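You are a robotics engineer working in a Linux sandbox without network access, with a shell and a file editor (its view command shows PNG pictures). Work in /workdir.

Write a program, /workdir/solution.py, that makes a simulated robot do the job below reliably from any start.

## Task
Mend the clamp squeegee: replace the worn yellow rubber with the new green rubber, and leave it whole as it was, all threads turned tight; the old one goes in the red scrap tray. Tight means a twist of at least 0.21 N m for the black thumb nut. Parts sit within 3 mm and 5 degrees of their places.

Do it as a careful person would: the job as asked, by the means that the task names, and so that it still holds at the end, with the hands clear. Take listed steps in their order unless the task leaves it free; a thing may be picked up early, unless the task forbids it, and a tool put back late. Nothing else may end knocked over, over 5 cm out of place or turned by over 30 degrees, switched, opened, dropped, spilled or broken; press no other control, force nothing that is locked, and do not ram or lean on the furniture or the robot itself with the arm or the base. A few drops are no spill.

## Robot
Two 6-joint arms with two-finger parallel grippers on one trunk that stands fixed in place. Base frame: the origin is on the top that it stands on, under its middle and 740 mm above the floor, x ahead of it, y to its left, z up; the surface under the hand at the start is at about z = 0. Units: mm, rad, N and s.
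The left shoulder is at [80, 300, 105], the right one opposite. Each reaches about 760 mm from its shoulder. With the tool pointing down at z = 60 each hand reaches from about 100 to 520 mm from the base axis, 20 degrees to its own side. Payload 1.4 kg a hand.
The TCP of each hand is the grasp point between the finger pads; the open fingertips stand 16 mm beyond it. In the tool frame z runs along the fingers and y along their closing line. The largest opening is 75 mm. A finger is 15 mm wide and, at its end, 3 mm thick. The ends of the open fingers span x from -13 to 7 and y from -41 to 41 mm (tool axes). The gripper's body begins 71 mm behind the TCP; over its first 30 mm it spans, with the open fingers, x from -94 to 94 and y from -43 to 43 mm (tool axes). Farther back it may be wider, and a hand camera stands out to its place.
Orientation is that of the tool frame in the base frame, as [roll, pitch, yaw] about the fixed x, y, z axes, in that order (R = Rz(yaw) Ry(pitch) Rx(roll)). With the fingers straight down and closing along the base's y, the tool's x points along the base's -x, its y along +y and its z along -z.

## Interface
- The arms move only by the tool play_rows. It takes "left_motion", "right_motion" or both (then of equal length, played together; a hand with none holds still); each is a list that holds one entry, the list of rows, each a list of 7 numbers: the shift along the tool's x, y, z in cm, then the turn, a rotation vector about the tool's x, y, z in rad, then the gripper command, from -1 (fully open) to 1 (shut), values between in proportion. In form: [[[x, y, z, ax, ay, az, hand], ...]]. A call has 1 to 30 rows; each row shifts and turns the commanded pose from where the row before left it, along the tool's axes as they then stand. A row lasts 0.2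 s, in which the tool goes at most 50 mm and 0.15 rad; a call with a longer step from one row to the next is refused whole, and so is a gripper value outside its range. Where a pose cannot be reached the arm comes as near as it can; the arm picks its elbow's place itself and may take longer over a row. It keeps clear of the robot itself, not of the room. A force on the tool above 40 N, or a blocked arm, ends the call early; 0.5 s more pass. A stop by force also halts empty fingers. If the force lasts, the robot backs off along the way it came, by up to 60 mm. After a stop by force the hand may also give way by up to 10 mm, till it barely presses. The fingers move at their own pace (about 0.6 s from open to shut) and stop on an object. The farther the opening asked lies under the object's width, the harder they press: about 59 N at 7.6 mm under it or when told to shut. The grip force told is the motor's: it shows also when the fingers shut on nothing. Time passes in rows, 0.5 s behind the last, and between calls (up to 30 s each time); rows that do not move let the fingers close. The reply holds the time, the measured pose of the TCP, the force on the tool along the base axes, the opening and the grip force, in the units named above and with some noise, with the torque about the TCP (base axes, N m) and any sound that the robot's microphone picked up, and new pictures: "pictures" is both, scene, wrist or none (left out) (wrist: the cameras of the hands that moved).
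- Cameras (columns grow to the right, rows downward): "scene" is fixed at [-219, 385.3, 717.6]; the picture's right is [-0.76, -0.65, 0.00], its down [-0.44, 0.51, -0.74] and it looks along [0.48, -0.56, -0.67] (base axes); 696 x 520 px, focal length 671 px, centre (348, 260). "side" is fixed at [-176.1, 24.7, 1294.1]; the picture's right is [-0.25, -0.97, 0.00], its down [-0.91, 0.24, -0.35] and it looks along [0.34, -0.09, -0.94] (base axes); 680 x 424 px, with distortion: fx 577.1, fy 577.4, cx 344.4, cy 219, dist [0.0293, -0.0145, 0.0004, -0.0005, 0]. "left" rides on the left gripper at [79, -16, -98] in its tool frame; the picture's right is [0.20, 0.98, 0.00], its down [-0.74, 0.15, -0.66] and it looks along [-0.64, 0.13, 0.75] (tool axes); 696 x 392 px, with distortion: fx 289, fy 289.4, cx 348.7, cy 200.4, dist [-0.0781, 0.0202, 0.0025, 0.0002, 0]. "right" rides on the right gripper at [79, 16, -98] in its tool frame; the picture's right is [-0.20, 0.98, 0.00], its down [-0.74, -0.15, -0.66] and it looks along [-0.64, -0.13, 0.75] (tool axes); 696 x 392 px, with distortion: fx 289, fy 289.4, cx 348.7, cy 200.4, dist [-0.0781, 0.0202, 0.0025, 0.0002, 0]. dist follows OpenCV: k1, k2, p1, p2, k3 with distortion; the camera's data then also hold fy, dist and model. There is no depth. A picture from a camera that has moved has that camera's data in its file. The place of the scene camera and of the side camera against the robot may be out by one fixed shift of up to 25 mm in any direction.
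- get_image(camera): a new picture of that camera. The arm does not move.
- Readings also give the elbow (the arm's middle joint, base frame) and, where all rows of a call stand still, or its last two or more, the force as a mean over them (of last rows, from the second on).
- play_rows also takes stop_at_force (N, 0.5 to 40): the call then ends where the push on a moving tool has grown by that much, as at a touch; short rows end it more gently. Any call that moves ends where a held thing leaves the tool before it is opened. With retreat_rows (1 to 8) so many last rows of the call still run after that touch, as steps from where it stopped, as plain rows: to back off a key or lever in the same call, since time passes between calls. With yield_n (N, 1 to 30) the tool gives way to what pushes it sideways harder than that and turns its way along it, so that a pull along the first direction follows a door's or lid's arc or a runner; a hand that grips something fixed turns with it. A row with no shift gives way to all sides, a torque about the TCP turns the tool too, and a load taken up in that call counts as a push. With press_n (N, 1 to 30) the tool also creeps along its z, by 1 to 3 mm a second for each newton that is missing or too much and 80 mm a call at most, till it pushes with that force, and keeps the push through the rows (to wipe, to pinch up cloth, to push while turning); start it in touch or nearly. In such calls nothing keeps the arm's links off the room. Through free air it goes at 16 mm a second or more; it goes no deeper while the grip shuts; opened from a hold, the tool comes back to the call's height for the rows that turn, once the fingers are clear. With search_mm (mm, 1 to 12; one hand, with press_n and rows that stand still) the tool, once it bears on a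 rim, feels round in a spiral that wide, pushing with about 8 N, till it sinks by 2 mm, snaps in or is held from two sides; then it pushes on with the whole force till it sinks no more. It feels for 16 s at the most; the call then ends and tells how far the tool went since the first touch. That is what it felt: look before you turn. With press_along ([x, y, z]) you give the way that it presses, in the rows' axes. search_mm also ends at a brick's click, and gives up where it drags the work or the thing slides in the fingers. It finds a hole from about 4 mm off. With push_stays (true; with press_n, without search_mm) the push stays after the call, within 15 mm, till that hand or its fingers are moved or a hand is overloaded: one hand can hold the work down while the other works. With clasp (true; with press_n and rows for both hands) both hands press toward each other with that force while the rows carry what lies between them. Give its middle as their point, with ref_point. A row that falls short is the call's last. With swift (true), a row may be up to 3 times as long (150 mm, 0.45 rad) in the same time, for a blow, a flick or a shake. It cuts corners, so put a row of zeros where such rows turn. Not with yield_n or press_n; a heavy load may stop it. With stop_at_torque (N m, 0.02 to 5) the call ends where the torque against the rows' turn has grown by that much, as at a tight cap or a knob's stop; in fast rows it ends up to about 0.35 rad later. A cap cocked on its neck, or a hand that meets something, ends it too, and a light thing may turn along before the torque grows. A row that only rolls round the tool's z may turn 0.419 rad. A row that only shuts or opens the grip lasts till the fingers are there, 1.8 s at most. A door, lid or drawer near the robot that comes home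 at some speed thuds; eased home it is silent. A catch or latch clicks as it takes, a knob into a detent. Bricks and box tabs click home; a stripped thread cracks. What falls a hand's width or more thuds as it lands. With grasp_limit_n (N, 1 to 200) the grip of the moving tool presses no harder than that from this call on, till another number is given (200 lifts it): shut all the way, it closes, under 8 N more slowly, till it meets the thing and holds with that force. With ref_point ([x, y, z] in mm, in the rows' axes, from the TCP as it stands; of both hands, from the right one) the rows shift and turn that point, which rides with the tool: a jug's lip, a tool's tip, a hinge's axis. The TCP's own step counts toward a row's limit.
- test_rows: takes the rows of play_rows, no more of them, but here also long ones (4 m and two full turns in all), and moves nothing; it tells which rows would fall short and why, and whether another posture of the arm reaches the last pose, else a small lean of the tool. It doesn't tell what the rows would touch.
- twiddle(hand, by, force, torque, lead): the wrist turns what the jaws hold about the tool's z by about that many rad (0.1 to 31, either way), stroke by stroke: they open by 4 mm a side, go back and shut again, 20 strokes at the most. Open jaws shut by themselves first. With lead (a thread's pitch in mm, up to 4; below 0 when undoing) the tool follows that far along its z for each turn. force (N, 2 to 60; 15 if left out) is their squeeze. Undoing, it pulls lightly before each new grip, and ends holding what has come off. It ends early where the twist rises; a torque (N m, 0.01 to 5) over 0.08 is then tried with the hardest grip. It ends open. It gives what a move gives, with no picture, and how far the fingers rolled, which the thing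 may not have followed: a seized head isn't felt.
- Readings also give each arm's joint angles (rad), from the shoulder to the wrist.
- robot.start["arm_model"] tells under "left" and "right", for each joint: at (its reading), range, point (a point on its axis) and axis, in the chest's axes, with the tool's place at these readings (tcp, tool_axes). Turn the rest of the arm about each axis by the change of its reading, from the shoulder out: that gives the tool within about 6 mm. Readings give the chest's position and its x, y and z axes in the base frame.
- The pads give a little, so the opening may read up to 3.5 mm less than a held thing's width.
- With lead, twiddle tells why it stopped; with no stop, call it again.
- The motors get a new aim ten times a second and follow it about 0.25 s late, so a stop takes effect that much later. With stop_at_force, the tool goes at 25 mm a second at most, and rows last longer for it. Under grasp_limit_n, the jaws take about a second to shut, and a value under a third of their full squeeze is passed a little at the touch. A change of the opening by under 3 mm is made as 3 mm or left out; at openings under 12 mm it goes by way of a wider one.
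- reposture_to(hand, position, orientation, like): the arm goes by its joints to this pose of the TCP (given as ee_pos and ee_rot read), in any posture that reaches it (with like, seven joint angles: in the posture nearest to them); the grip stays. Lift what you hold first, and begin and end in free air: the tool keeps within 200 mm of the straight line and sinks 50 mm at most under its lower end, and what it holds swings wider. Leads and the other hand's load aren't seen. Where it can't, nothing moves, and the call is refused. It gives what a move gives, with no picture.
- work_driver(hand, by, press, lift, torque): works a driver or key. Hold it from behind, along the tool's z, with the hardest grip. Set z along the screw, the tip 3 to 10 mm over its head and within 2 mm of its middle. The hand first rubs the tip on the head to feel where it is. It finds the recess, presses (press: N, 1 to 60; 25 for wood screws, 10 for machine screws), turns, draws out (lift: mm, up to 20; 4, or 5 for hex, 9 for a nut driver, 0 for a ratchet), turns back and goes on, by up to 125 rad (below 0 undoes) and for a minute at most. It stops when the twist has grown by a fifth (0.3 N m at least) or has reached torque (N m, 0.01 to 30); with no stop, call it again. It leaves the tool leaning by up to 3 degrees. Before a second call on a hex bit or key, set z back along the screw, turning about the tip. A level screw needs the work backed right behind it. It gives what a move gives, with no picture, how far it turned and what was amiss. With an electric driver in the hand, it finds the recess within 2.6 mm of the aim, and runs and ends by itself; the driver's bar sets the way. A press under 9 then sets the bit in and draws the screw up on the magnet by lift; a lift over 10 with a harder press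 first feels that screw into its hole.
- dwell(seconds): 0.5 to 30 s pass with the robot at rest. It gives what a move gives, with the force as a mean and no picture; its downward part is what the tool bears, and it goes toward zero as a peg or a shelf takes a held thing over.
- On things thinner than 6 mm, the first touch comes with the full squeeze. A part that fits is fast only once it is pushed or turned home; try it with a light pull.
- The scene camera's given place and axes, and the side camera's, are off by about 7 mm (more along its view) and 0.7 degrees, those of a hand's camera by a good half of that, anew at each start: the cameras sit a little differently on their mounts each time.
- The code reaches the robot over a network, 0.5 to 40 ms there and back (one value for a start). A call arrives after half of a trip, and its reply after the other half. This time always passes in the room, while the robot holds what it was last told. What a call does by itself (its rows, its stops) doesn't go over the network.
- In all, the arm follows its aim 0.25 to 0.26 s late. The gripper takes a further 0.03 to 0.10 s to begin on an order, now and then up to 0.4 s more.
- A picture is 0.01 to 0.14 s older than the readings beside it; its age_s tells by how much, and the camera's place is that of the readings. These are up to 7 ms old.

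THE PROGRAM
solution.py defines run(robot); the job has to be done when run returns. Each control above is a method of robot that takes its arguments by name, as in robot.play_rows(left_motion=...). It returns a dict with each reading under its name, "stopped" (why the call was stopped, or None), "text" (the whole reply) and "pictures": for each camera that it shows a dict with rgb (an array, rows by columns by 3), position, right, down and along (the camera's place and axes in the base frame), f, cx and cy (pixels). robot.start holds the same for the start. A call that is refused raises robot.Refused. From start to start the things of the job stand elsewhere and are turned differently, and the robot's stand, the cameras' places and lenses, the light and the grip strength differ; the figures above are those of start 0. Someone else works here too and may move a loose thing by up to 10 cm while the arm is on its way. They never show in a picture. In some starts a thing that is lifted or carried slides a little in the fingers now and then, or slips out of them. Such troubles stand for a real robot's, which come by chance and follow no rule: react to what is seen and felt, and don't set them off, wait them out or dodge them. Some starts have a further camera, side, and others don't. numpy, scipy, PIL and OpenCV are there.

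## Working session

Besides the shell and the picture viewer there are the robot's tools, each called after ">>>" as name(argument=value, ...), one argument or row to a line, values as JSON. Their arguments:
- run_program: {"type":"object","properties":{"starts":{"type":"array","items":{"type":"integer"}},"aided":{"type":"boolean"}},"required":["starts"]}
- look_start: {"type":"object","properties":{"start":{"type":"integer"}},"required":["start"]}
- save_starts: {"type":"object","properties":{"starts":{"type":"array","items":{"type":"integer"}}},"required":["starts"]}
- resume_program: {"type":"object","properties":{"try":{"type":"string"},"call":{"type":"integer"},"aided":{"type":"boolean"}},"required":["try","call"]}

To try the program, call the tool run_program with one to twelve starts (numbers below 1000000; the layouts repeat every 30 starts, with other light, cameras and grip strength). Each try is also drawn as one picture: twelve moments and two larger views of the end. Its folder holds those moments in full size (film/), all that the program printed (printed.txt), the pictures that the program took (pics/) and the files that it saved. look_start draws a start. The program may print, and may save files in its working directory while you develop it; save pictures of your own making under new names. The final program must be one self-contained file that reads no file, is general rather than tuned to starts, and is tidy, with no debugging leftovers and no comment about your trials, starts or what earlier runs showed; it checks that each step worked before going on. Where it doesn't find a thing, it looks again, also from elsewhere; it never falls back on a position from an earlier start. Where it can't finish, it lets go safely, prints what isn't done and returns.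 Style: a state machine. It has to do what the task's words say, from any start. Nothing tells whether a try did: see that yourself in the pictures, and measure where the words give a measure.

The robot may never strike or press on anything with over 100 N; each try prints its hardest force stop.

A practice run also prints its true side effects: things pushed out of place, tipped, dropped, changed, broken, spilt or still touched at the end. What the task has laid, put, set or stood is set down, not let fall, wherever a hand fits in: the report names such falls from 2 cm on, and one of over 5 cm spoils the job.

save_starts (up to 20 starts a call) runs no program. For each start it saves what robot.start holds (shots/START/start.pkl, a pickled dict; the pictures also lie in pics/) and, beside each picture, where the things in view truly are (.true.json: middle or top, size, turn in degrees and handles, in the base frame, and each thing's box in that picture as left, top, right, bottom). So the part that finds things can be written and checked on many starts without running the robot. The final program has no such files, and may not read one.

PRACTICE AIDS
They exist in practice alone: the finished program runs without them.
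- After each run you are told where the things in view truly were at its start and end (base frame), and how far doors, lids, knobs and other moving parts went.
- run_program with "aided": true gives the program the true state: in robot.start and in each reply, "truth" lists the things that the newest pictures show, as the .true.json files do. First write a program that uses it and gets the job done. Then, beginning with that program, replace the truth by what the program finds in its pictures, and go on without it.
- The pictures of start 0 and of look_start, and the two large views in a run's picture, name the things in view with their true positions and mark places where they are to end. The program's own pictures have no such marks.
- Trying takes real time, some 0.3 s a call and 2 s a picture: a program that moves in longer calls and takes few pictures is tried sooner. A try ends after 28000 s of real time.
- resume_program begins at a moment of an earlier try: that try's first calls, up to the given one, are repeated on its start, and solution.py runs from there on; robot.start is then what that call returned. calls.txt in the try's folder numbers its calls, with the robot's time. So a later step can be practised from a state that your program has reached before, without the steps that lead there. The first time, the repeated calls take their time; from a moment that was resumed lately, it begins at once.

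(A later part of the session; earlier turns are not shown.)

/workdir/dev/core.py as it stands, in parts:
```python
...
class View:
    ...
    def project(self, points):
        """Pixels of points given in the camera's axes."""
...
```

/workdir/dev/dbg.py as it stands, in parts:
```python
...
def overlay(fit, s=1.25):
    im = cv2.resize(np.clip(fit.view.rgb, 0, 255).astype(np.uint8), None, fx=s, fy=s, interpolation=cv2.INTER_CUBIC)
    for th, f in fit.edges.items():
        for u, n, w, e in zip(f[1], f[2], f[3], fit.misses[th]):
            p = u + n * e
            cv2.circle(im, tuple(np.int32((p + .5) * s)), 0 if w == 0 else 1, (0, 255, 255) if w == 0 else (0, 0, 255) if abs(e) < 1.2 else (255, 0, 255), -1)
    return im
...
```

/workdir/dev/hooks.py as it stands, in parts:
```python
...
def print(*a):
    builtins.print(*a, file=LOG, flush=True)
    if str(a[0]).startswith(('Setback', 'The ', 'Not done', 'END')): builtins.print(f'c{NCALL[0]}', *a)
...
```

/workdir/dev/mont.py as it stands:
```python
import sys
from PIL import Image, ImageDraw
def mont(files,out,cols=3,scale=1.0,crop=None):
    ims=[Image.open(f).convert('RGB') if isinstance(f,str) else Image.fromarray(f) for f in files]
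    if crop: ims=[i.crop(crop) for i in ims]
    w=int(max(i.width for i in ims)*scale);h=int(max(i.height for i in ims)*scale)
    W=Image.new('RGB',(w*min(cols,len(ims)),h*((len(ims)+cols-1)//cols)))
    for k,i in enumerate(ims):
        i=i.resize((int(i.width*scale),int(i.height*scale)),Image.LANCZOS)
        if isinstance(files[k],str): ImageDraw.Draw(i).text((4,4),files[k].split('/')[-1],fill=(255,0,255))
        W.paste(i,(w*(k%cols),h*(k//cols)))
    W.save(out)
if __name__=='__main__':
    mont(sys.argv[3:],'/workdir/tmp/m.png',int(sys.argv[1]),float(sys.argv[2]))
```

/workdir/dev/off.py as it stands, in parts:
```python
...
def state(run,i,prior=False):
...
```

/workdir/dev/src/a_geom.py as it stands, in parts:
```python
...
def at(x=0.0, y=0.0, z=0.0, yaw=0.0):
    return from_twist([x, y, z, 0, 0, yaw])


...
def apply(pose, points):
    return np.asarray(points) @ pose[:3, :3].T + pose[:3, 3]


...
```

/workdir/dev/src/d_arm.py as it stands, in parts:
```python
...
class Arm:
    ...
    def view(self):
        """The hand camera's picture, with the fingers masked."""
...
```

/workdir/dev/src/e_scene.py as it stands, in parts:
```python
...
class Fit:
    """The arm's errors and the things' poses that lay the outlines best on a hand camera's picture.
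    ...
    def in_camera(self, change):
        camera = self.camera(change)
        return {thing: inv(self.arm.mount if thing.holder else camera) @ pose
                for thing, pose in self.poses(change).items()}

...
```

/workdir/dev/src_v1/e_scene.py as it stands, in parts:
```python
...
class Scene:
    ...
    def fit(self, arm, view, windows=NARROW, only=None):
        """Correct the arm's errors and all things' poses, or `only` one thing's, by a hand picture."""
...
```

```bash
cd /workdir/dev; cat >> off.py <<'E'

def crop(fit,thing,r=45,s=4):
    im=overlay(fit,s); c=fit.view.project(apply(fit.in_camera(fit.change)[thing],thing.corners.mean(0)))
    im=cv2.copyMakeBorder(im,r*s,r*s,r*s,r*s,cv2.BORDER_CONSTANT); x,y=np.int32(np.clip(c,0,fit.view.size-1)*s)
    im=im[y:y+2*r*s,x:x+2*r*s].copy(); cv2.putText(im,'%.2f'%fit.matches[thing],(4,16),0,.55,(255,255,255),2); return im
def sheet(ims,cols=5):
    ims=list(ims)+[np.zeros_like(ims[0])]*(-len(ims)%cols)
    cv2.imwrite('/workdir/tmp/m.png',np.vstack([np.hstack(ims[i:i+cols]) for i in range(0,len(ims),cols)])[...,::-1])
E
cat > /workdir/tmp/g.py <<'E'
import sys,glob; sys.path.insert(0,'/workdir/dev')
from off import *
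ims=[];rows=[]
for run,i in (('013_start4',47),('013_start4',52)):
    J,A,v=state(run,i); n=J.nuts[1]
    f=Fit(J,A,v,(3,2.5),(n,at(-85.3,106,9)@n.postures[1],(3,.2,1,15))); ims.append(crop(f,n))
for run in ['013_start0','013_start1','013_start11','013_start2','013_start4','013_start7']:
    for i in range(1,len(glob.glob(f'/workdir/runs/{run}/fit/*.pkl'))):
        J,A,v=state(run,i)
        for n in J.nuts:
            f=Fit(J,A,v,(3,2.5),(n,n.pose,(1,.2,.2,1)))
            if len(f.fitting[n])>48 and f.fitting[n].mean()>.2: rows.append((f.matches[n],run,i,crop(f,n)))
m=np.array([r[0] for r in rows]); print(len(m),np.histogram(m,np.linspace(0,1,11))[0])
rows.sort(key=lambda r:r[0]); rows=[r for r in rows if 0<r[0]<.7]; pick=rows[::max(1,len(rows)//13)][:13]
print([r[1:3] for r in pick]); sheet(ims+[r[3] for r in pick])
E
python3 /workdir/tmp/g.py
```

```text
801 [ 22   0   3   7  29  50 101 176 225 188]
[('013_start2', 55), ('013_start4', 63), ('013_start4', 19), ('013_start0', 30), ('013_start11', 62), ('013_start7', 36), ('013_start2', 78), ('013_start0', 27), ('013_start4', 4), ('013_start1', 3), ('013_start11', 96), ('013_start0', 3), ('013_start1', 69)]
```

View /workdir/tmp/m.png

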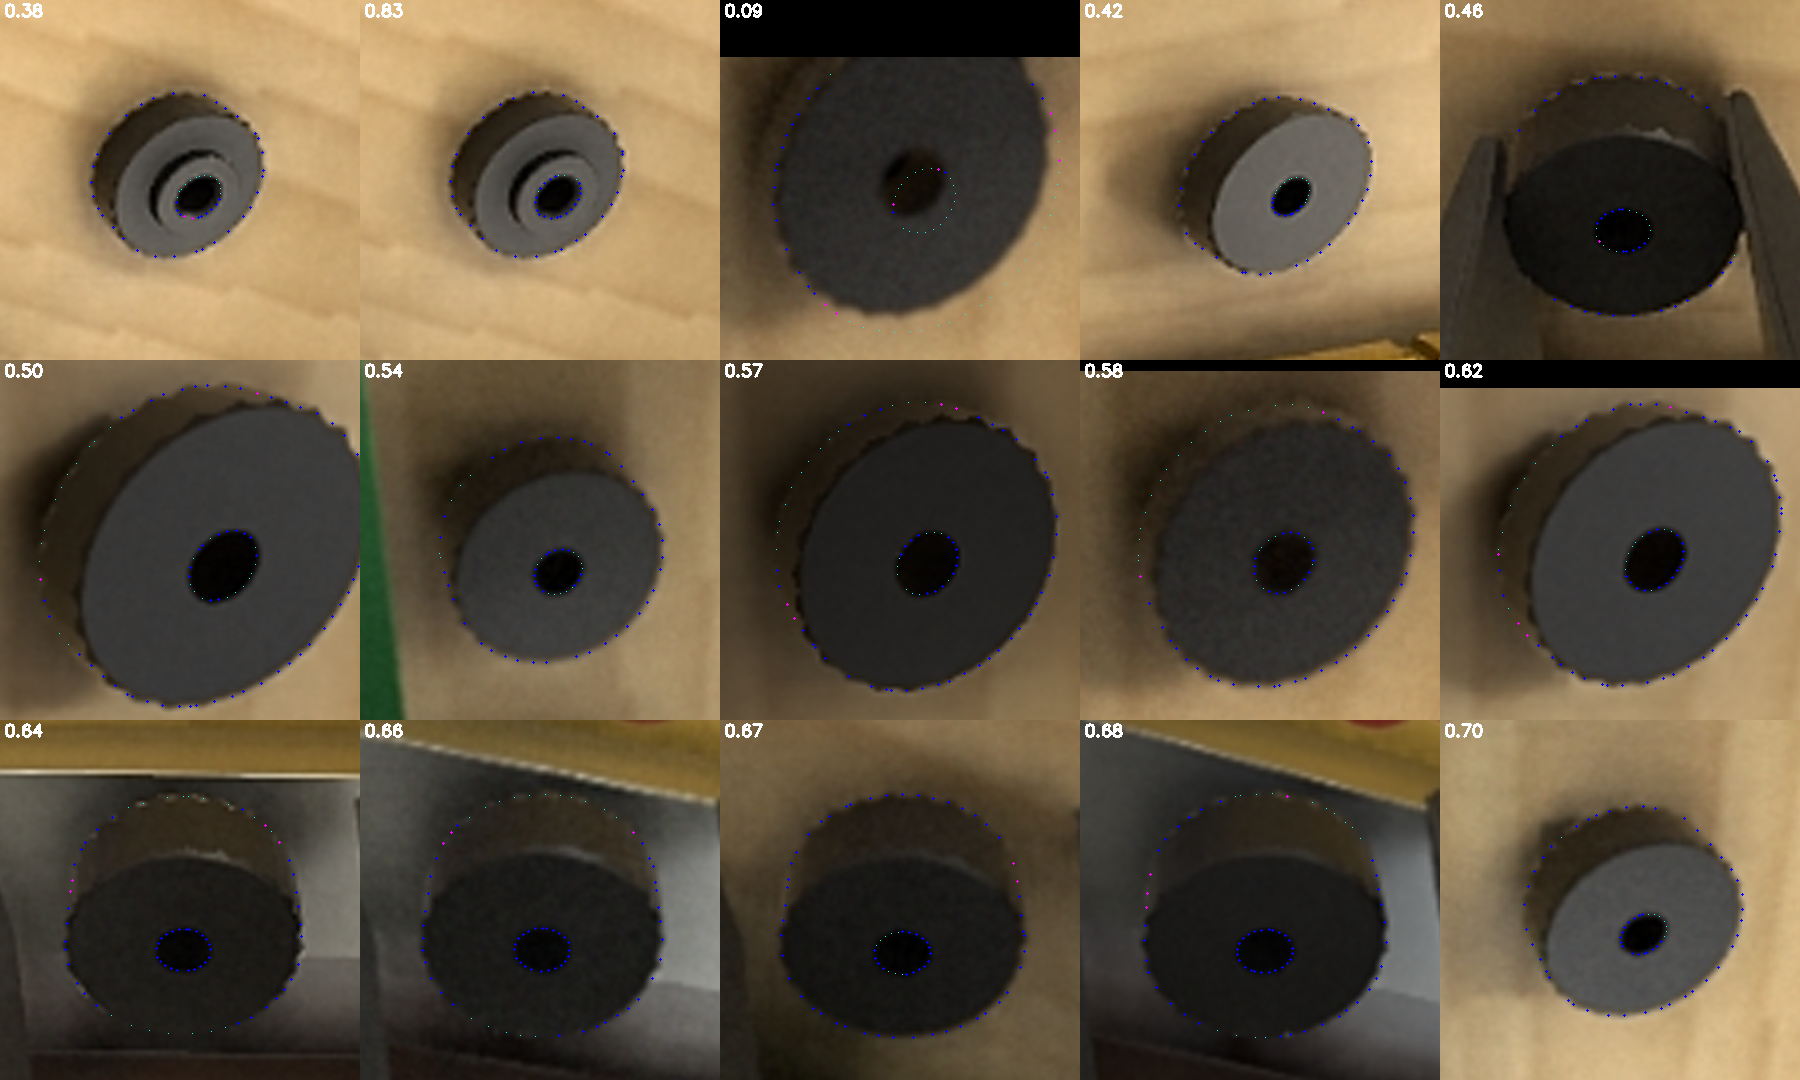

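```bash
cd /workdir/dev && wc -l src/* && cat src/a_geom.py src/b_vision.py
```

```text
   90 src/a_geom.py
  172 src/b_vision.py
  177 src/c_things.py
  250 src/d_arm.py
  214 src/e_scene.py
  280 src/f_handling.py
  337 src/g_job.py
 1520 total
"""Mend the clamp squeegee: swap its worn yellow rubber for the new green one.

All places are kept in the board's frame: the origin lies on the table top, under the middle
between the two studs; x points to the handle's grip, y along the studs, z up (mm, rad).
The hand cameras tie the arms to that frame by fitting the parts' outlines to their pictures.
"""
from collections import namedtuple
from enum import Enum
from itertools import product

import cv2
import numpy as np
from scipy import ndimage
from scipy.linalg import block_diag
from scipy.spatial import ConvexHull
from scipy.spatial.transform import Rotation

DEG = np.pi / 180


class Setback(Exception):
    """A step did not work out; `thing` is what has to be looked for before it is tried again."""

    def __init__(self, trouble, thing=None):
        super().__init__(f'the {thing.name} {trouble}' if thing else trouble)
        self.thing = thing


# ---------------------------------------------------------------- rigid transforms

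def rigid(position, rotation):
    pose = np.eye(4)
    pose[:3, :3], pose[:3, 3] = rotation, position
    return pose


def from_twist(twist):
    return rigid(twist[:3], cv2.Rodrigues(np.array(twist[3:], float))[0])


def to_twist(pose):
    return np.r_[pose[:3, 3], Rotation.from_matrix(pose[:3, :3]).as_rotvec()]


def at(x=0.0, y=0.0, z=0.0, yaw=0.0):
    return from_twist([x, y, z, 0, 0, yaw])


def leaned(angle):
    """A turn that tips the z axis toward x."""
    return from_twist([0, 0, 0, 0, angle, 0])


def inv(pose):
    return rigid(-pose[:3, :3].T @ pose[:3, 3], pose[:3, :3].T)


def apply(pose, points):
    return np.asarray(points) @ pose[:3, :3].T + pose[:3, 3]


def yaw_of(pose):
    return np.arctan2(pose[1, 0] - pose[0, 1], pose[0, 0] + pose[1, 1])


def tilt_of(pose):
    return np.arccos(np.clip(pose[2, 2], -1, 1))


def tipped(pose):
    """How far its z axis is tipped toward x; upside down counts as tipped that way."""
    return wrap(np.arctan2(pose[0, 2], pose[2, 2]) - 1) + 1


def raised(pose, height):
    """The pose, lifted to that height if it is lower."""
    return at(z=max(0.0, height - pose[2, 3])) @ pose


def wrap(angle):
    return (angle + np.pi) % (2 * np.pi) - np.pi


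def norm(vectors):
    return np.linalg.norm(vectors, axis=-1)


DOWN = np.diag([-1.0, 1.0, -1.0, 1.0])   # the tool pointing down, its camera looking along +x


# ---------------------------------------------------------------- pictures

def ramp(value, zero, one):
    return np.clip((value - zero) / (one - zero), 0, 1)


def looks_like(rgb, material, level):
    """How well colours match a material (0 to 1); '~name' stands for anything else."""
    if material[0] == '~':
        return 1 - looks_like(rgb, material[1:], level)
    green = rgb[..., 1] + 4
    r, b, light = np.log((rgb[..., 0] + 4) / green), np.log((rgb[..., 2] + 4) / green), green / level
    ruddy = r + 0.45 * b
    if material == 'wood':
        return (ramp(r, .02, .08) * ramp(ruddy, .14, .07) * ramp(b, -.12, -.2)
                * ramp(b, -.8, -.62) * ramp(light, .35, .55))
    if material == 'mat':
        return ramp(r, .02, -.06) * ramp(r, -.45, -.3)
    if material == 'green':
        return ramp(r, -.18, -.3) * ramp(r + b, -.42, -.56)
    if material == 'red':
        return ramp(r, .5, .7) * ramp(b, -.6, -.45)
    if material == 'yellow':
        return ramp(b, -.48, -.62) * ramp(r, .42, .32) * ramp(r, 0, .1) * ramp(light, .35, .5)
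    if material == 'brown':
        return ramp(ruddy, .04, .1) * ramp(r, .7, .55) * ramp(light, .85, .65)
    if material == 'black':
        return ramp(light, .62, .42) * ramp(ruddy, .12, .06) * ramp(r, -.2, -.1)
    if material == 'metal':
        return ramp(b, -.24, -.12) * ramp(abs(r - .02), .16, .09) * ramp(light, .3, .45)
    if material == 'dark':   # black, or grey where it shines
        return np.maximum(looks_like(rgb, 'black', level), looks_like(rgb, 'metal', level) * ramp(light, .95, .75))
    return np.ones_like(green)


class View:
    """One picture with its lens; `hidden` marks the pixels that the fingers cover."""

    def __init__(self, picture):
        self.rgb = picture['rgb'].astype(np.float32)
        self.size = np.array(self.rgb.shape[1::-1])
        self.focal = np.array([picture['f'], picture.get('fy', picture['f'])])
        self.centre = np.array([picture['cx'], picture['cy']])
        self.dist = picture.get('dist', np.zeros(5))
        axes = np.array([picture['right'], picture['down'], picture['along']]).T
        self.told_pose = rigid(picture['position'], Rotation.from_matrix(axes).as_matrix())
        self.hidden = np.zeros(self.rgb.shape[:2], np.uint8)
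        self.level = 160.0

    def project(self, points):
        """Pixels of points given in the camera's axes."""
        xy = np.clip(points[..., :2] / np.maximum(points[..., 2:], 1e-3), -2, 2)
        x, y = xy[..., 0], xy[..., 1]
        k1, k2, p1, p2, k3 = self.dist
        r2 = x * x + y * y
        radial = 1 + r2 * (k1 + r2 * (k2 + r2 * k3))
        bent = [x * radial + 2 * p1 * x * y + p2 * (r2 + 2 * x * x),
                y * radial + 2 * p2 * x * y + p1 * (r2 + 2 * y * y)]
        return np.stack(bent, axis=-1) * self.focal + self.centre

    def colours(self, pixels):
        return cv2.remap(self.rgb, pixels.astype(np.float32), None, cv2.INTER_LINEAR,
                         borderMode=cv2.BORDER_REPLICATE)

    def sees(self, pixels):
        return cv2.remap(self.hidden, pixels.astype(np.float32), None, cv2.INTER_NEAREST,
                         borderMode=cv2.BORDER_CONSTANT, borderValue=255) == 0

    def find_edges(self, pixels, normals, inner, outer, window):
        """Offset along each normal to the best edge from `inner` to `outer`, and its quality."""
        steps = np.arange(-window - 3, window + 3.01, 0.5)
        line = pixels[:, None] + steps[None, :, None] * normals[:, None]
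        across = (normals[:, ::-1] * [-1, 1])[:, None]
        profile = sum(self.colours(line + shift * across) for shift in (-1.2, 0, 1.2)) / 3
        seen = self.sees(line)
        smooth = ndimage.uniform_filter1d(profile, 3, axis=1)
        inside, outside = smooth[:, 2:-10], smooth[:, 10:-2]
        change = (outside - inside) / (norm(outside - inside)[..., None] + 1e-6)
        slope = 2 * ndimage.gaussian_filter1d(profile, 1.4, axis=1, order=1)
        before, here, after = [(slope[:, 6 + k:len(steps) - 6 + k] * change).sum(2) for k in (-1, 0, 1)]
        if outer == 'lighter':
            beyond = ramp(outside[..., 1] / (inside[..., 1] + 1), 1.08, 1.25)
        else:
            beyond = looks_like(outside, outer, self.level)
        quality = (looks_like(inside, inner, self.level) * beyond
                   * ramp(here / ramp(inside.max(2), -60, 100), 1.5, 6) * (here >= before) * (here > after)
                   * (seen[:, 2:-10] & seen[:, 6:-6] & seen[:, 10:-2]))
        offsets = steps[6:-6]
        merit = quality * np.sqrt(np.maximum(here, 0)) * (1 - 0.4 * (offsets / window) ** 2)
        best = np.arange(len(pixels)), np.argmax(merit, axis=1)
        fine = 0.25 * (after - before)[best] / np.maximum((2 * here - before - after)[best], 1e-6)
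        return offsets[best[1]] + np.clip(fine, -0.25, 0.25), quality[best]


class Shape:
    """A convex solid or flat face whose outline shows as an edge from `inner` to `outer`."""

    def __init__(self, vertices, inner=None, outer='any', noise=0.5, kind='side', hollow=False):
        self.vertices = np.array(vertices, float)
        self.inner, self.outer, self.noise, self.kind = inner, outer, noise, kind
        self.middle = self.vertices.mean(axis=0)
        self.flat = np.ptp(self.vertices[:, 2]) < 1e-6
        self.hollow, self.solid = hollow, not (self.flat or hollow)
        if self.flat:
            order = np.arange(len(self.vertices))
            self.edges = np.c_[order, np.roll(order, -1)]
            return
        hull = ConvexHull(self.vertices)
        self.planes = hull.equations
        self.walls = np.unique(self.planes.round(6), axis=0)
        creases = [(np.delete(corners, k), (face, other))
                   for face, corners in enumerate(hull.simplices)
                   for k, other in enumerate(hull.neighbors[face])
                   if other > face and abs(self.planes[face] - self.planes[other]).max() > 1e-6]
        self.edges, self.faces = map(np.array, zip(*creases))

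    def outline(self, view, pose):
        """Points on the outline as seen with `pose` in the camera, their pixels and normals."""
        edges = self.edges
        if not self.flat:
            facing = self.planes @ inv(pose)[:, 3] > 0
            edges = edges[facing[self.faces[:, 0]] != facing[self.faces[:, 1]]]
        first, last = self.vertices[edges[:, 0]], self.vertices[edges[:, 1]]
        counts = np.ceil(norm(last - first) / 0.7).astype(int)
        edge = np.repeat(np.arange(len(edges)), counts)
        rank = np.arange(len(edge)) - (np.cumsum(counts) - counts)[edge] + 0.5
        step = (last - first)[edge] / counts[edge, None]
        points = first[edge] + rank[:, None] * step
        pixels = view.project(apply(pose, points))
        along = view.project(apply(pose, points + step)) - pixels
        in_picture = (apply(pose, points)[:, 2] > 20) & ((pixels > 3) & (pixels < view.size - 4)).all(1)
        length = norm(along) * in_picture
        spacing = np.clip(length.sum() / 24, 1, 4)
        keep = np.diff(np.cumsum(length) // spacing, prepend=0) > 0
        points, pixels = points[keep], pixels[keep]
        normals = along[keep, ::-1] * [-1, 1] / length[keep, None]
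        outward = pixels - view.project(apply(pose, points + 0.01 * (self.middle - points)))
        return points, pixels, normals * np.sign((normals * outward).sum(1))[:, None]

    def covers(self, eye, points, margin):
        """Which of the points this solid, grown by `margin`, hides from the eye."""
        height = self.walls[:, :3] @ eye + self.walls[:, 3] - margin
        rate = (points - eye) @ self.walls[:, :3].T
        cut = -height / np.where(abs(rate) < 1e-9, 1e-9, rate)
        enter, leave = np.where(rate < 0, cut, 0).max(1), np.where(rate >= 0, cut, 9).min(1)
        return (enter < leave) & (enter < 1)


def box(x0, x1, y0, y1, z0, z1, radius=0.0):
    corners = np.array([(x, y, z) for x in (x0 + radius, x1 - radius)
                        for y in (y0 + radius, y1 - radius) for z in (z0 + radius, z1 - radius)])
    if not radius:
        return corners
    angles = np.linspace(0, np.pi / 2, 5)
    octant = np.unique(np.round([(np.cos(e) * np.cos(a), np.cos(e) * np.sin(a), np.sin(e))
                                 for e in angles for a in angles], 9), axis=0)
    return np.vstack([c + radius * octant * np.sign(c - corners.mean(0)) for c in corners])


def rectangle(x0, x1, y0, y1, z):
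    return [(x0, y0, z), (x1, y0, z), (x1, y1, z), (x0, y1, z)]


def circle(x, y, z, radius):
    angles = np.arange(24) * np.pi / 12
    return np.c_[x + radius * np.cos(angles), y + radius * np.sin(angles), np.full(24, z)]


def cylinder(x, y, z0, z1, radius):
    return np.vstack([circle(x, y, z0, radius), circle(x, y, z1, radius)])
```

```bash
cd /workdir/dev && cat src/c_things.py src/d_arm.py
```

```text
# ---------------------------------------------------------------- the things of the job

BOARD_TOP, PLATE_TOP, RUBBER_TOP, BAR_TOP, STUD_TOP = 9.0, 17.0, 26.0, 38.0, 46.0
BOARD_SIZE = (-160, 120, -370, 370)
TRAY_FLOOR = 4.0
STUDS = (-60.0, 60.0)
HARDEST = 200            # as a limit on the squeeze: none
LEANS = (-0.83, 0.56)    # how far the hand can lean over the board, toward its camera and away from it
ENOUGH_POINTS = 24       # of an outline, to judge it by
FAIR, GOOD = 0.36, 0.7   # shares of an outline that a picture bears out


def shares(kinds, fitting):
    """For each kind of outline that shows, the share of its points that fit."""
    return {kind: fitting[kinds == kind].mean() for kind in set(kinds) if np.sum(kinds == kind) >= 8}


class Thing:
    """A rigid thing: its shapes, and its `marks` (a material and a face each) to find it by from afar."""
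    postures = [at()]   # the ways it may lie under a mark

    def __init__(self, name, pose, marks, shapes):
        self.name, self.pose, self.marks, self.shapes = name, pose, marks, shapes
        self.corners = np.vstack([shape.vertices for shape in shapes])
        self.holder = None   # while an arm holds it, `pose` is given in that arm's tool frame
        self.match = 0.0     # how well the last picture bore out its outline, from 0 to 1
        self.lost = False    # whether it was missed where it should have shown
        self.doubt = self.spread(1, 0, 0, 0.4)

    @property
    def seen(self):
        return self.match > FAIR

    def place(self):
        return self.holder.tool() @ self.pose if self.holder else self.pose

    def bottom(self):
        return apply(self.place(), self.corners)[:, 2].min()

    def spread(self, xy, z, tilt, yaw):
        """A covariance of its pose, from deviations along the board's axes in mm and degrees."""
        axes = np.kron(np.eye(2), self.place()[:3, :3])
        return axes.T @ np.diag(np.square([xy, xy, z, tilt * DEG, tilt * DEG, yaw * DEG]) + 1e-10) @ axes

    def unsettle(self, *deviations):
        self.doubt = self.doubt + self.spread(*deviations)

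    def judge(self, points, kinds, fitting):
        """Its ends or holes have to fit as well as its sides, or a shift along it would pass unnoticed."""
        fits = shares(np.where(abs(points[:, 1]) > self.corners[:, 1].max() - 4, 'end', kinds), fitting)
        along = [fits[kind] for kind in ('end', 'hole') if kind in fits] or [GOOD]
        return min(fits.get('side', 0), 0.7 * max(along) + 0.3 * min(along))


class Board(Thing):
    def __init__(self):
        face = rectangle(*BOARD_SIZE, BOARD_TOP)
        cleats = [box(x0, x1, side * y0, side * y1, BOARD_TOP, 15) for side in (-1, 1)
                  for x0, x1, y0, y1 in ((-26.5, -16.5, 65, 95), (35, 85, 101.5, 111.5))]
        rests = [box(x - 4, x + 4, 305, 345, BOARD_TOP, PLATE_TOP) for x in (-60, 20)]
        super().__init__('board', at(), [('wood', face)],
                         [Shape(face, 'wood', 'mat', 0.4), *map(Shape, cleats + rests)])

    def spread(self, *deviations):
        """The board is the frame of all places, so there is no doubt about its own."""
        return super().spread(0, 0, 0, 0)

    def judge(self, points, kinds, fitting):
        return fitting.mean()


class Handle(Thing):
    def __init__(self):
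        studs = [Shape(cylinder(0, y, PLATE_TOP, STUD_TOP, 2.8)) for y in STUDS]
        super().__init__('handle', at(), [('brown', rectangle(49, 90, -100, 100, 35))], [
            Shape(box(48.7, 89.6, -99.7, 99.7, 18.5, 38.4, 6.6), 'brown', '~brown', 1.2),
            Shape(rectangle(-15, 90, -100, 100, PLATE_TOP - 0.2), 'metal', '~metal'),
            Shape(box(-15, 90, -100, 100, BOARD_TOP, PLATE_TOP)), Shape(box(50, 91, -99, 99, 16, 25)), *studs])


class Tray(Thing):
    def __init__(self):
        walls = [box(*extent, 0, 21.5) for side in (-1, 1)
                 for extent in ((side * 50, side * 54, -122, 122), (-52, 52, side * 120, side * 124))]
        super().__init__('scrap tray', at(-20, -270, BOARD_TOP, -np.pi / 2),
                         [('red', rectangle(-55, 55, -125, 125, 16))],
                         [Shape(box(-55.2, 55.2, -125.3, 125.3, 0, 22, 3.4), 'red', '~red', 1.0, hollow=True),
                          Shape(box(-52, 52, -122, 122, 1, TRAY_FLOOR)), *map(Shape, walls)])


class Part(Thing):
    """A thing to pick up; its origin is on its underside, in the middle between its holes.

    `grasp` is the tool's pose on it for fitting it, `width` the opening that the fingers then read,
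    and `parking` where it is laid aside if there is room.
    """
    holes = [(0, y, 0) for y in STUDS]
    stud = 0.0   # where along the handle its origin belongs
    squeeze = HARDEST

    def grasps(self):
        """The ways to hold it as it lies, each with how far it falls short of the best."""
        return [(abs(y) / 15 + yaw / 9, at(y=y) @ self.grasp @ at(yaw=yaw))
                for y in range(-45, 46, 15) for yaw in (0, np.pi)]

    def can_be_fitted_with(self, grasp):
        return np.allclose(grasp, self.grasp)

    def squash(self, opening):
        """Take the shape that it has between fingers this far apart."""


class Rubber(Part):
    postures = [at(), at(-20, yaw=np.pi)]
    grasp, width, squeeze = at(-10, -5, 16.5, np.pi / 2) @ DOWN, 48.5, 20
    parking = at(-100, 145, BOARD_TOP)

    def __init__(self, name, pose, colour):
        self.colour = colour
        self.squash(np.inf)
        super().__init__(name, pose, [(colour, rectangle(-35, 15, -100, 100, 9))], self.shapes)

    def squash(self, opening):
        half = np.clip(opening + 0.15, 46, 50) / 2
        self.shapes = [Shape(box(-10 - half, -10 + half, -100, 100, 0, 9), self.colour, '~' + self.colour),
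                       *[Shape(circle(0, y, 9, 3.75), 'any', self.colour, 0.8, 'hole') for y in STUDS]]


class Bar(Part):
    grasp, width = at(0, -5, 17.5, np.pi / 2) @ DOWN, 27.4
    parking = at(-20, -165, BOARD_TOP, -np.pi / 2)

    def __init__(self):
        face = rectangle(-14, 14, -100, 100, 11.8)
        holes = [Shape(circle(0, y, 11.9, 3.7), 'any', 'metal', kind='hole') for y in STUDS]
        super().__init__('clamp bar', at(z=RUBBER_TOP), [('metal', face)],
                         [Shape(box(-14, 14, -100, 100, 0, 12)), Shape(face, 'metal'), *holes])


class Nut(Part):
    """A knurled disc on a narrow hub. It may lie upright, upside down or on its rim."""
    MIDDLE = at(z=10.2)   # of the disc
    holes = [(0, 0, 0)]
    grasp, width = at(-3.5, 0, 18.5) @ DOWN, 26.8

    def __init__(self, name, stud):
        marks = [(material, circle(0, 0, 12, 15)) for material in ('black', 'dark')]
        super().__init__(name, at(0, stud, BAR_TOP), marks, [
            Shape(cylinder(0, 0, 4.7, 15.7, 13.7), 'dark', 'lighter', 0.8),
            Shape(cylinder(0, 0, 0.2, 4.7, 7), 'dark', 'lighter', 0.8, 'hub'),
            Shape(circle(0, 0, 16, 3.15), 'black', 'lighter', kind='hole'),
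            Shape(circle(0, 0, 0, 4.0), 'black', 'lighter', kind='hole')])
        self.stud, self.parking = stud, at(-70, stud / 2 - 15, BOARD_TOP)
        self.postures = [at(), at(z=16) @ leaned(np.pi)] + [
            at(z=13.9, yaw=yaw) @ leaned(np.pi / 2) @ inv(self.MIDDLE) for yaw in np.arange(10) * np.pi / 5]

    def judge(self, points, kinds, fitting):
        """Part of a nut's rim may melt into its shadow, but its hole or its hub always shows."""
        fits = shares(kinds, fitting)
        return min(0.15 + 0.85 * fits.get('side', 0), fits.get('hole', fits.get('hub', 0)))

    def grasps(self):
        """Grips across the rim. One that leans the way the nut is tipped leaves more room to right it."""
        middle, axis, choices = (self.pose @ self.MIDDLE)[:3, 3], self.pose[:3, 2], []
        for yaw in np.arctan2(axis[1], axis[0]) + np.arange(0, 360, 180 if norm(axis[:2]) > 0.25 else 15) * DEG:
            for lean in (-0.35, 0, 0.3, LEANS[1]):
                lean_to_right = lean - tipped(at(yaw=-yaw) @ self.pose)
                left_over = abs(np.clip(lean_to_right, *LEANS) - lean_to_right)
                hold = at(*middle, yaw) @ leaned(lean) @ inv(self.MIDDLE) @ self.grasp
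                choices += [(20 * left_over + 9 * abs(lean) + rise / 2, inv(self.pose) @ at(z=rise) @ hold)
                            for rise in (0, 2, 4)]
        return choices

    def can_be_fitted_with(self, grasp):
        return tilt_of(grasp @ DOWN) < 8 * DEG

# ---------------------------------------------------------------- the arms

class Chain:
    """The joints of one arm, as the robot describes them."""

    def __init__(self, model, chest):
        self.used = [i for i, axis in enumerate(model['axis']) if norm(axis) > 0.5]
        self.home = np.array(model['at'])[self.used]
        self.low, self.high = np.array(model['range'])[self.used].T + [[0.03], [-0.03]]
        self.points = apply(chest, np.array(model['point'])[self.used])
        axes = np.array(model['axis'])[self.used] @ chest[:3, :3].T
        self.axes = axes / norm(axes)[:, None]
        tool_axes = Rotation.from_matrix(np.array(model['tool_axes']).T).as_matrix()
        self.tool = chest @ rigid(model['tcp'], tool_axes)

    def forward(self, joints, with_jacobian=False):
        pose, axes, points = np.eye(4), [], []
        for axis, point, turn in zip(self.axes, self.points, joints - self.home):
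            axes.append(pose[:3, :3] @ axis)
            points.append(apply(pose, point))
            rotation = cv2.Rodrigues(axis * turn)[0]
            pose = pose @ rigid(point - rotation @ point, rotation)
        pose = pose @ self.tool
        if with_jacobian:
            return pose, np.c_[np.cross(axes, pose[:3, 3] - np.array(points)), axes].T
        return pose

    def inverse(self, goal, joints, offsets=0.0):
        """Joint readings for a pose; at a joint's limit the tool leans rather than miss the place."""
        weight = np.array([1, 1, 1, 40, 40, 40])
        for _ in range(40):
            pose, jacobian = self.forward(joints + offsets, True)
            turn = Rotation.from_matrix(goal[:3, :3] @ pose[:3, :3].T).as_rotvec()
            error = np.r_[goal[:3, 3] - pose[:3, 3], turn] * weight
            free = np.ones(6, bool)
            for _ in range(2):
                part = jacobian * weight[:, None] * free
                step = np.linalg.solve(part.T @ part + 4 * np.eye(6), part.T @ error)
                free = ~(((joints <= self.low) & (step < 0)) | ((joints >= self.high) & (step > 0)))
            joints = np.clip(joints + step / max(1, abs(step).max() / 0.25), self.low, self.high)
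            if abs(step).max() < 2e-5:
                break
        return joints


# The outline of the finger on the tool's +y side, y counted from its pad.
FINGER = np.array([[-43.1, 1.66, -27.35], [-7.1, -0.19, 13.56], [4.59, 0.32, 15.41],
                   [5.75, 2.74, 14.96], [5.95, 7.5, -12.71], [6.12, 25.0, -55.0]])
FINGER_ROOT = np.array([[7.0, 27.0, -58.0], [7.0, 28.0, -75.0], [-60.0, 0.0, -75.0]])
FULL_OPENING = 75.0
SHIVER = np.array([1, 1, -1, 1, 1, 1])


def fingers(points, opening):
    """Points of one finger, placed on both."""
    return [(points + [0, opening / 2, 0]) * [1, side, 1] for side in (-1, 1)]


def hand_points(opening):
    """Points on the edges of the fingers and on the camera, which are what may run into things."""
    edge = np.vstack([[-92, 0, -52], FINGER])
    camera = [(x, y, z) for x, z in ((88, -93), (102, -107)) for y in range(-30, 31, 10)]
    return np.vstack([*fingers(np.vstack(np.linspace(edge[:-1], edge[1:], 10)), opening), camera])


class Arm:
    """One arm: where its tool truly is on the board, and how to bring it somewhere else.

    `errors` holds the six joints' offsets from their readings, then the board's x, y, z and yaw
    in the base frame. `lag` is how far each joint's command is ahead of the joint by friction.
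    """
    ERROR_START = np.r_[np.full(6, 2.5 * DEG), 20, 20, 1.5, 2 * DEG]
    ERROR_DRIFT = np.r_[np.array([0.2, 0.1, 0.1, 0.12, 0.15, 0.1]) * DEG, 0.1, 0.1, 0.1, 0]

    def __init__(self, robot, side):
        self.robot, self.side = robot, side
        start = robot.start
        self.chain = Chain(start['arm_model'][side], rigid(start['chest position'], np.array(start['chest axes']).T))
        self.assume_board(at())
        self.friction = np.array([0.25, 0.55, 0.47, 0.3, 0.32, 0.38]) * DEG
        self.lag, self.unsure = np.zeros(6), 30.0
        self.opening = FULL_OPENING
        self.note(start)
        self.command = self.plan = self.rest = self.sighted_at = self.joints
        self.load = None
        self.mount = inv(self.chain.forward(self.joints)) @ View(start['pictures'][side]).told_pose

    def note(self, reply):
        """Take in the readings of a reply."""
        def reading(name):
            return np.array(reply[f'{self.side}_{name}'])
        pose = rigid(reading('ee_pos'), Rotation.from_euler('xyz', reading('ee_rot')).as_matrix())
        self.joints = self.chain.inverse(pose, reading('joint angles')[self.chain.used])
        self.width, self.force, self.twist = float(reading('grip_width')), reading('ft_force'), reading('moment')[2]
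        self.reply = reply
        return reply

    def tool(self, errors=None, joints=None):
        errors = self.errors if errors is None else errors
        joints = self.joints if joints is None else joints
        return inv(at(*errors[6:])) @ self.chain.forward(joints + errors[:6])

    def joints_for(self, pose, near):
        return self.chain.inverse(at(*self.errors[6:]) @ pose, near, self.errors[:6])

    def aim(self):
        return self.tool(joints=self.plan)

    def assume_board(self, pose):
        self.errors = np.r_[np.zeros(6), pose[:3, 3], yaw_of(pose)]
        self.doubt = np.diag(self.ERROR_START ** 2)

    def grown_doubt(self):
        """The covariance of `errors`, which grows with the way gone since the last picture."""
        way = norm((self.joints - self.sighted_at) * [1, 1, 1, 1, 1, 0.3])
        return self.doubt + np.diag(np.square(self.ERROR_DRIFT * (0.7 + min(way, 2))))

    def is_out(self):
        return abs(self.plan - self.rest).max() > 0.15

    def grips(self):
        return abs(self.width - self.load.width) < 4.5

    def foot(self):
        return apply(inv(at(*self.errors[6:])), self.chain.points[0] * [1, 1, 0])

    def bearing(self, pose):
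        """The direction on the board from the arm's foot to a place: the middle of the wrist's range."""
        way = pose[:3, 3] - self.foot()
        return np.arctan2(way[1], way[0])

    def heading(self, pose):
        """A tool pose's yaw, counted so that it does not jump within the wrist's range."""
        return self.bearing(pose) + wrap(yaw_of(pose @ DOWN) - self.bearing(pose))

    def between(self, start, goal, step, turn):
        """Tool poses on the straight way from `start` to `goal`, at most that far apart."""
        ends = [np.r_[pose[:3, 3], self.heading(pose), to_twist(at(yaw=-self.heading(pose)) @ pose @ DOWN)[3:]]
                for pose in (start, goal)]
        way = ends[1] - ends[0]
        count = int(np.ceil(max(1, norm(way[:3]) / step, norm(way[3:]) / turn)))
        return [at(*row[:4]) @ from_twist([0, 0, 0, *row[4:]]) @ DOWN for row in np.linspace(*ends, count + 1)[1:]]

    def reaches(self, pose):
        near = np.r_[self.bearing(pose) + self.errors[9], self.rest[1:]]
        miss = to_twist(inv(pose) @ self.tool(joints=self.joints_for(pose, near)))
        return bool(norm(miss[:3]) < 3 and norm(miss[3:]) < 6 * DEG)

    def view(self):
        """The hand camera's picture, with the fingers masked."""
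        if self.side not in self.reply['pictures']:
            self.reply = dict(self.reply, pictures=self.robot.get_image(camera=self.side)['pictures'])
        view = View(self.reply['pictures'][self.side])
        body = np.array([[7, -70, -68], [7, 0, -68], [7, 70, -68], [7, 70, -95], [7, -70, -95]])
        for outline in [*fingers(np.vstack([FINGER, FINGER_ROOT]), self.width), body]:
            corners = view.project(apply(inv(self.mount), outline)).round().astype(np.int32)
            cv2.fillPoly(view.hidden, [corners], 255)
        view.hidden = cv2.dilate(view.hidden, np.ones((5, 5), np.uint8))
        return view

    def calibrate_mount(self):
        """Find how the camera sits on the hand from the outline of the fingers."""
        view = self.view()
        view.hidden[:] = 0
        counts = [20, 5, 2, 10, 20]
        piece = np.repeat(np.arange(5), counts)
        share = np.concatenate([np.arange(1, n + 1) / (n + 1) for n in counts])[:, None]
        points, ahead = [np.vstack(fingers(FINGER[piece] + part * np.diff(FINGER, axis=0)[piece], self.width))
                         for part in (share, share + 0.01)]
        sides = np.repeat([-1, 1], len(piece))[:, None]
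        scale = np.array([3, 3, 3, 0.003, 0.003, 0.003])
        told = inv(self.chain.forward(self.joints)) @ view.told_pose

        def pixels(shift, which=points):
            return view.project(apply(inv(told @ from_twist(shift * scale)), which))

        shift = np.zeros(6)
        for window in (28, 16, 8, 4, 3):
            along = pixels(shift, ahead) - pixels(shift)
            normals = along[:, ::-1] * [1, -1] * sides / norm(along)[:, None]
            offsets, quality = view.find_edges(pixels(shift), normals, 'black', '~black', window)
            found = pixels(shift) + offsets[:, None] * normals
            for _ in range(4):
                misses = ((pixels(shift) - found) * normals).sum(1)
                slopes = np.array([((pixels(shift + 1e-3 * unit) - pixels(shift)) * normals).sum(1) * 1e3
                                   for unit in np.eye(6)])
                weighted = slopes * 2 * (quality > 0.3) / (1 + (4 * misses / window) ** 2) ** 2
                shift = shift - np.linalg.solve(weighted @ slopes.T + np.eye(6), weighted @ misses + shift)
        self.mount = told @ from_twist(shift * scale)
        return np.mean((quality > 0.3) & (abs(misses) < 0.8))

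    def play(self, commands, opening=None, rest=1, look=False, **options):
        """Send the joints through `commands`; returns why the robot stopped early, if it did."""
        self.opening = self.opening if opening is None else opening
        grip = float(np.clip(1 - 2 * self.opening / FULL_OPENING, -1, 1))
        poses = [self.chain.forward(self.command)]
        for last, joints in zip([self.command, *commands], commands):
            twist = to_twist(inv(poses[-1]) @ self.chain.forward(joints)) / (3 if options.get('swift') else 1)
            count = 1 + int(max(norm(twist[:3]) / 46, norm(twist[3:]) / 0.14))
            poses += map(self.chain.forward, np.linspace(last, joints, count + 1)[1:])
        steps = [to_twist(inv(a) @ b) for a, b in zip(poses, poses[1:])] + [np.zeros(6)] * rest
        rows = [[*(step * [.1, .1, .1, 1, 1, 1]).tolist(), grip] for step in steps]
        self.command = commands[-1] if len(commands) else self.command
        for first in range(0, len(rows), 30):
            pictures = 'wrist' if look and first + 30 >= len(rows) else 'none'
            motion = {f'{self.side}_motion': [rows[first:first + 30]]}
            if self.note(self.robot.play_rows(**motion, pictures=pictures, **options))['stopped']:
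                break
        return self.reply['stopped']

    def route(self, goals, step, turn):
        """Commands along straight lines through the goals, ahead by what friction holds back."""
        commands = []
        for start, goal in zip([self.aim(), *goals], goals):
            for pose in self.between(start, goal, step, turn):
                joints = self.joints_for(pose, self.plan)
                self.lag = np.clip(self.lag + 3 * (joints - self.plan), -self.friction, self.friction)
                self.plan = joints
                commands.append(joints + self.lag)
        return commands

    def resync(self, scatter=6.0):
        """In free air, learn from where the joints came to rest where the command stands."""
        share = self.unsure / (self.unsure + scatter)
        self.plan = self.plan + share * (self.joints - self.plan)
        self.command = self.plan + self.lag
        self.unsure *= 1 - share

    def move(self, *goals, step=25.0, turn=0.11, settle=False, free=True, **options):
        """Go through the goals. To settle, a fading shiver then frees the joints of their friction."""
        before = self.plan
        commands = self.route(goals, step, turn)
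        self.unsure += 0.2 + 15 * np.sum((self.plan - before)[:5] ** 2)
        if settle:
            commands += [self.plan + (-1) ** k * size * self.friction * SHIVER
                         for k, size in enumerate(np.linspace(2.6, 0, 10))]
            self.lag = np.zeros(6)
        stopped = self.play(commands, **options)
        if stopped:   # the robot's command now stands where the joints do
            self.command = self.plan = self.joints
            self.lag, self.unsure = np.zeros(6), 100.0
            if 'stop_at_torque' not in options:
                raise Setback(f'the {self.side} arm {stopped}')
        elif free:
            self.resync(1.0 if settle else 6.0)
        return stopped

    def grip(self, opening, **options):
        self.move(opening=opening, free=False, **options)
```

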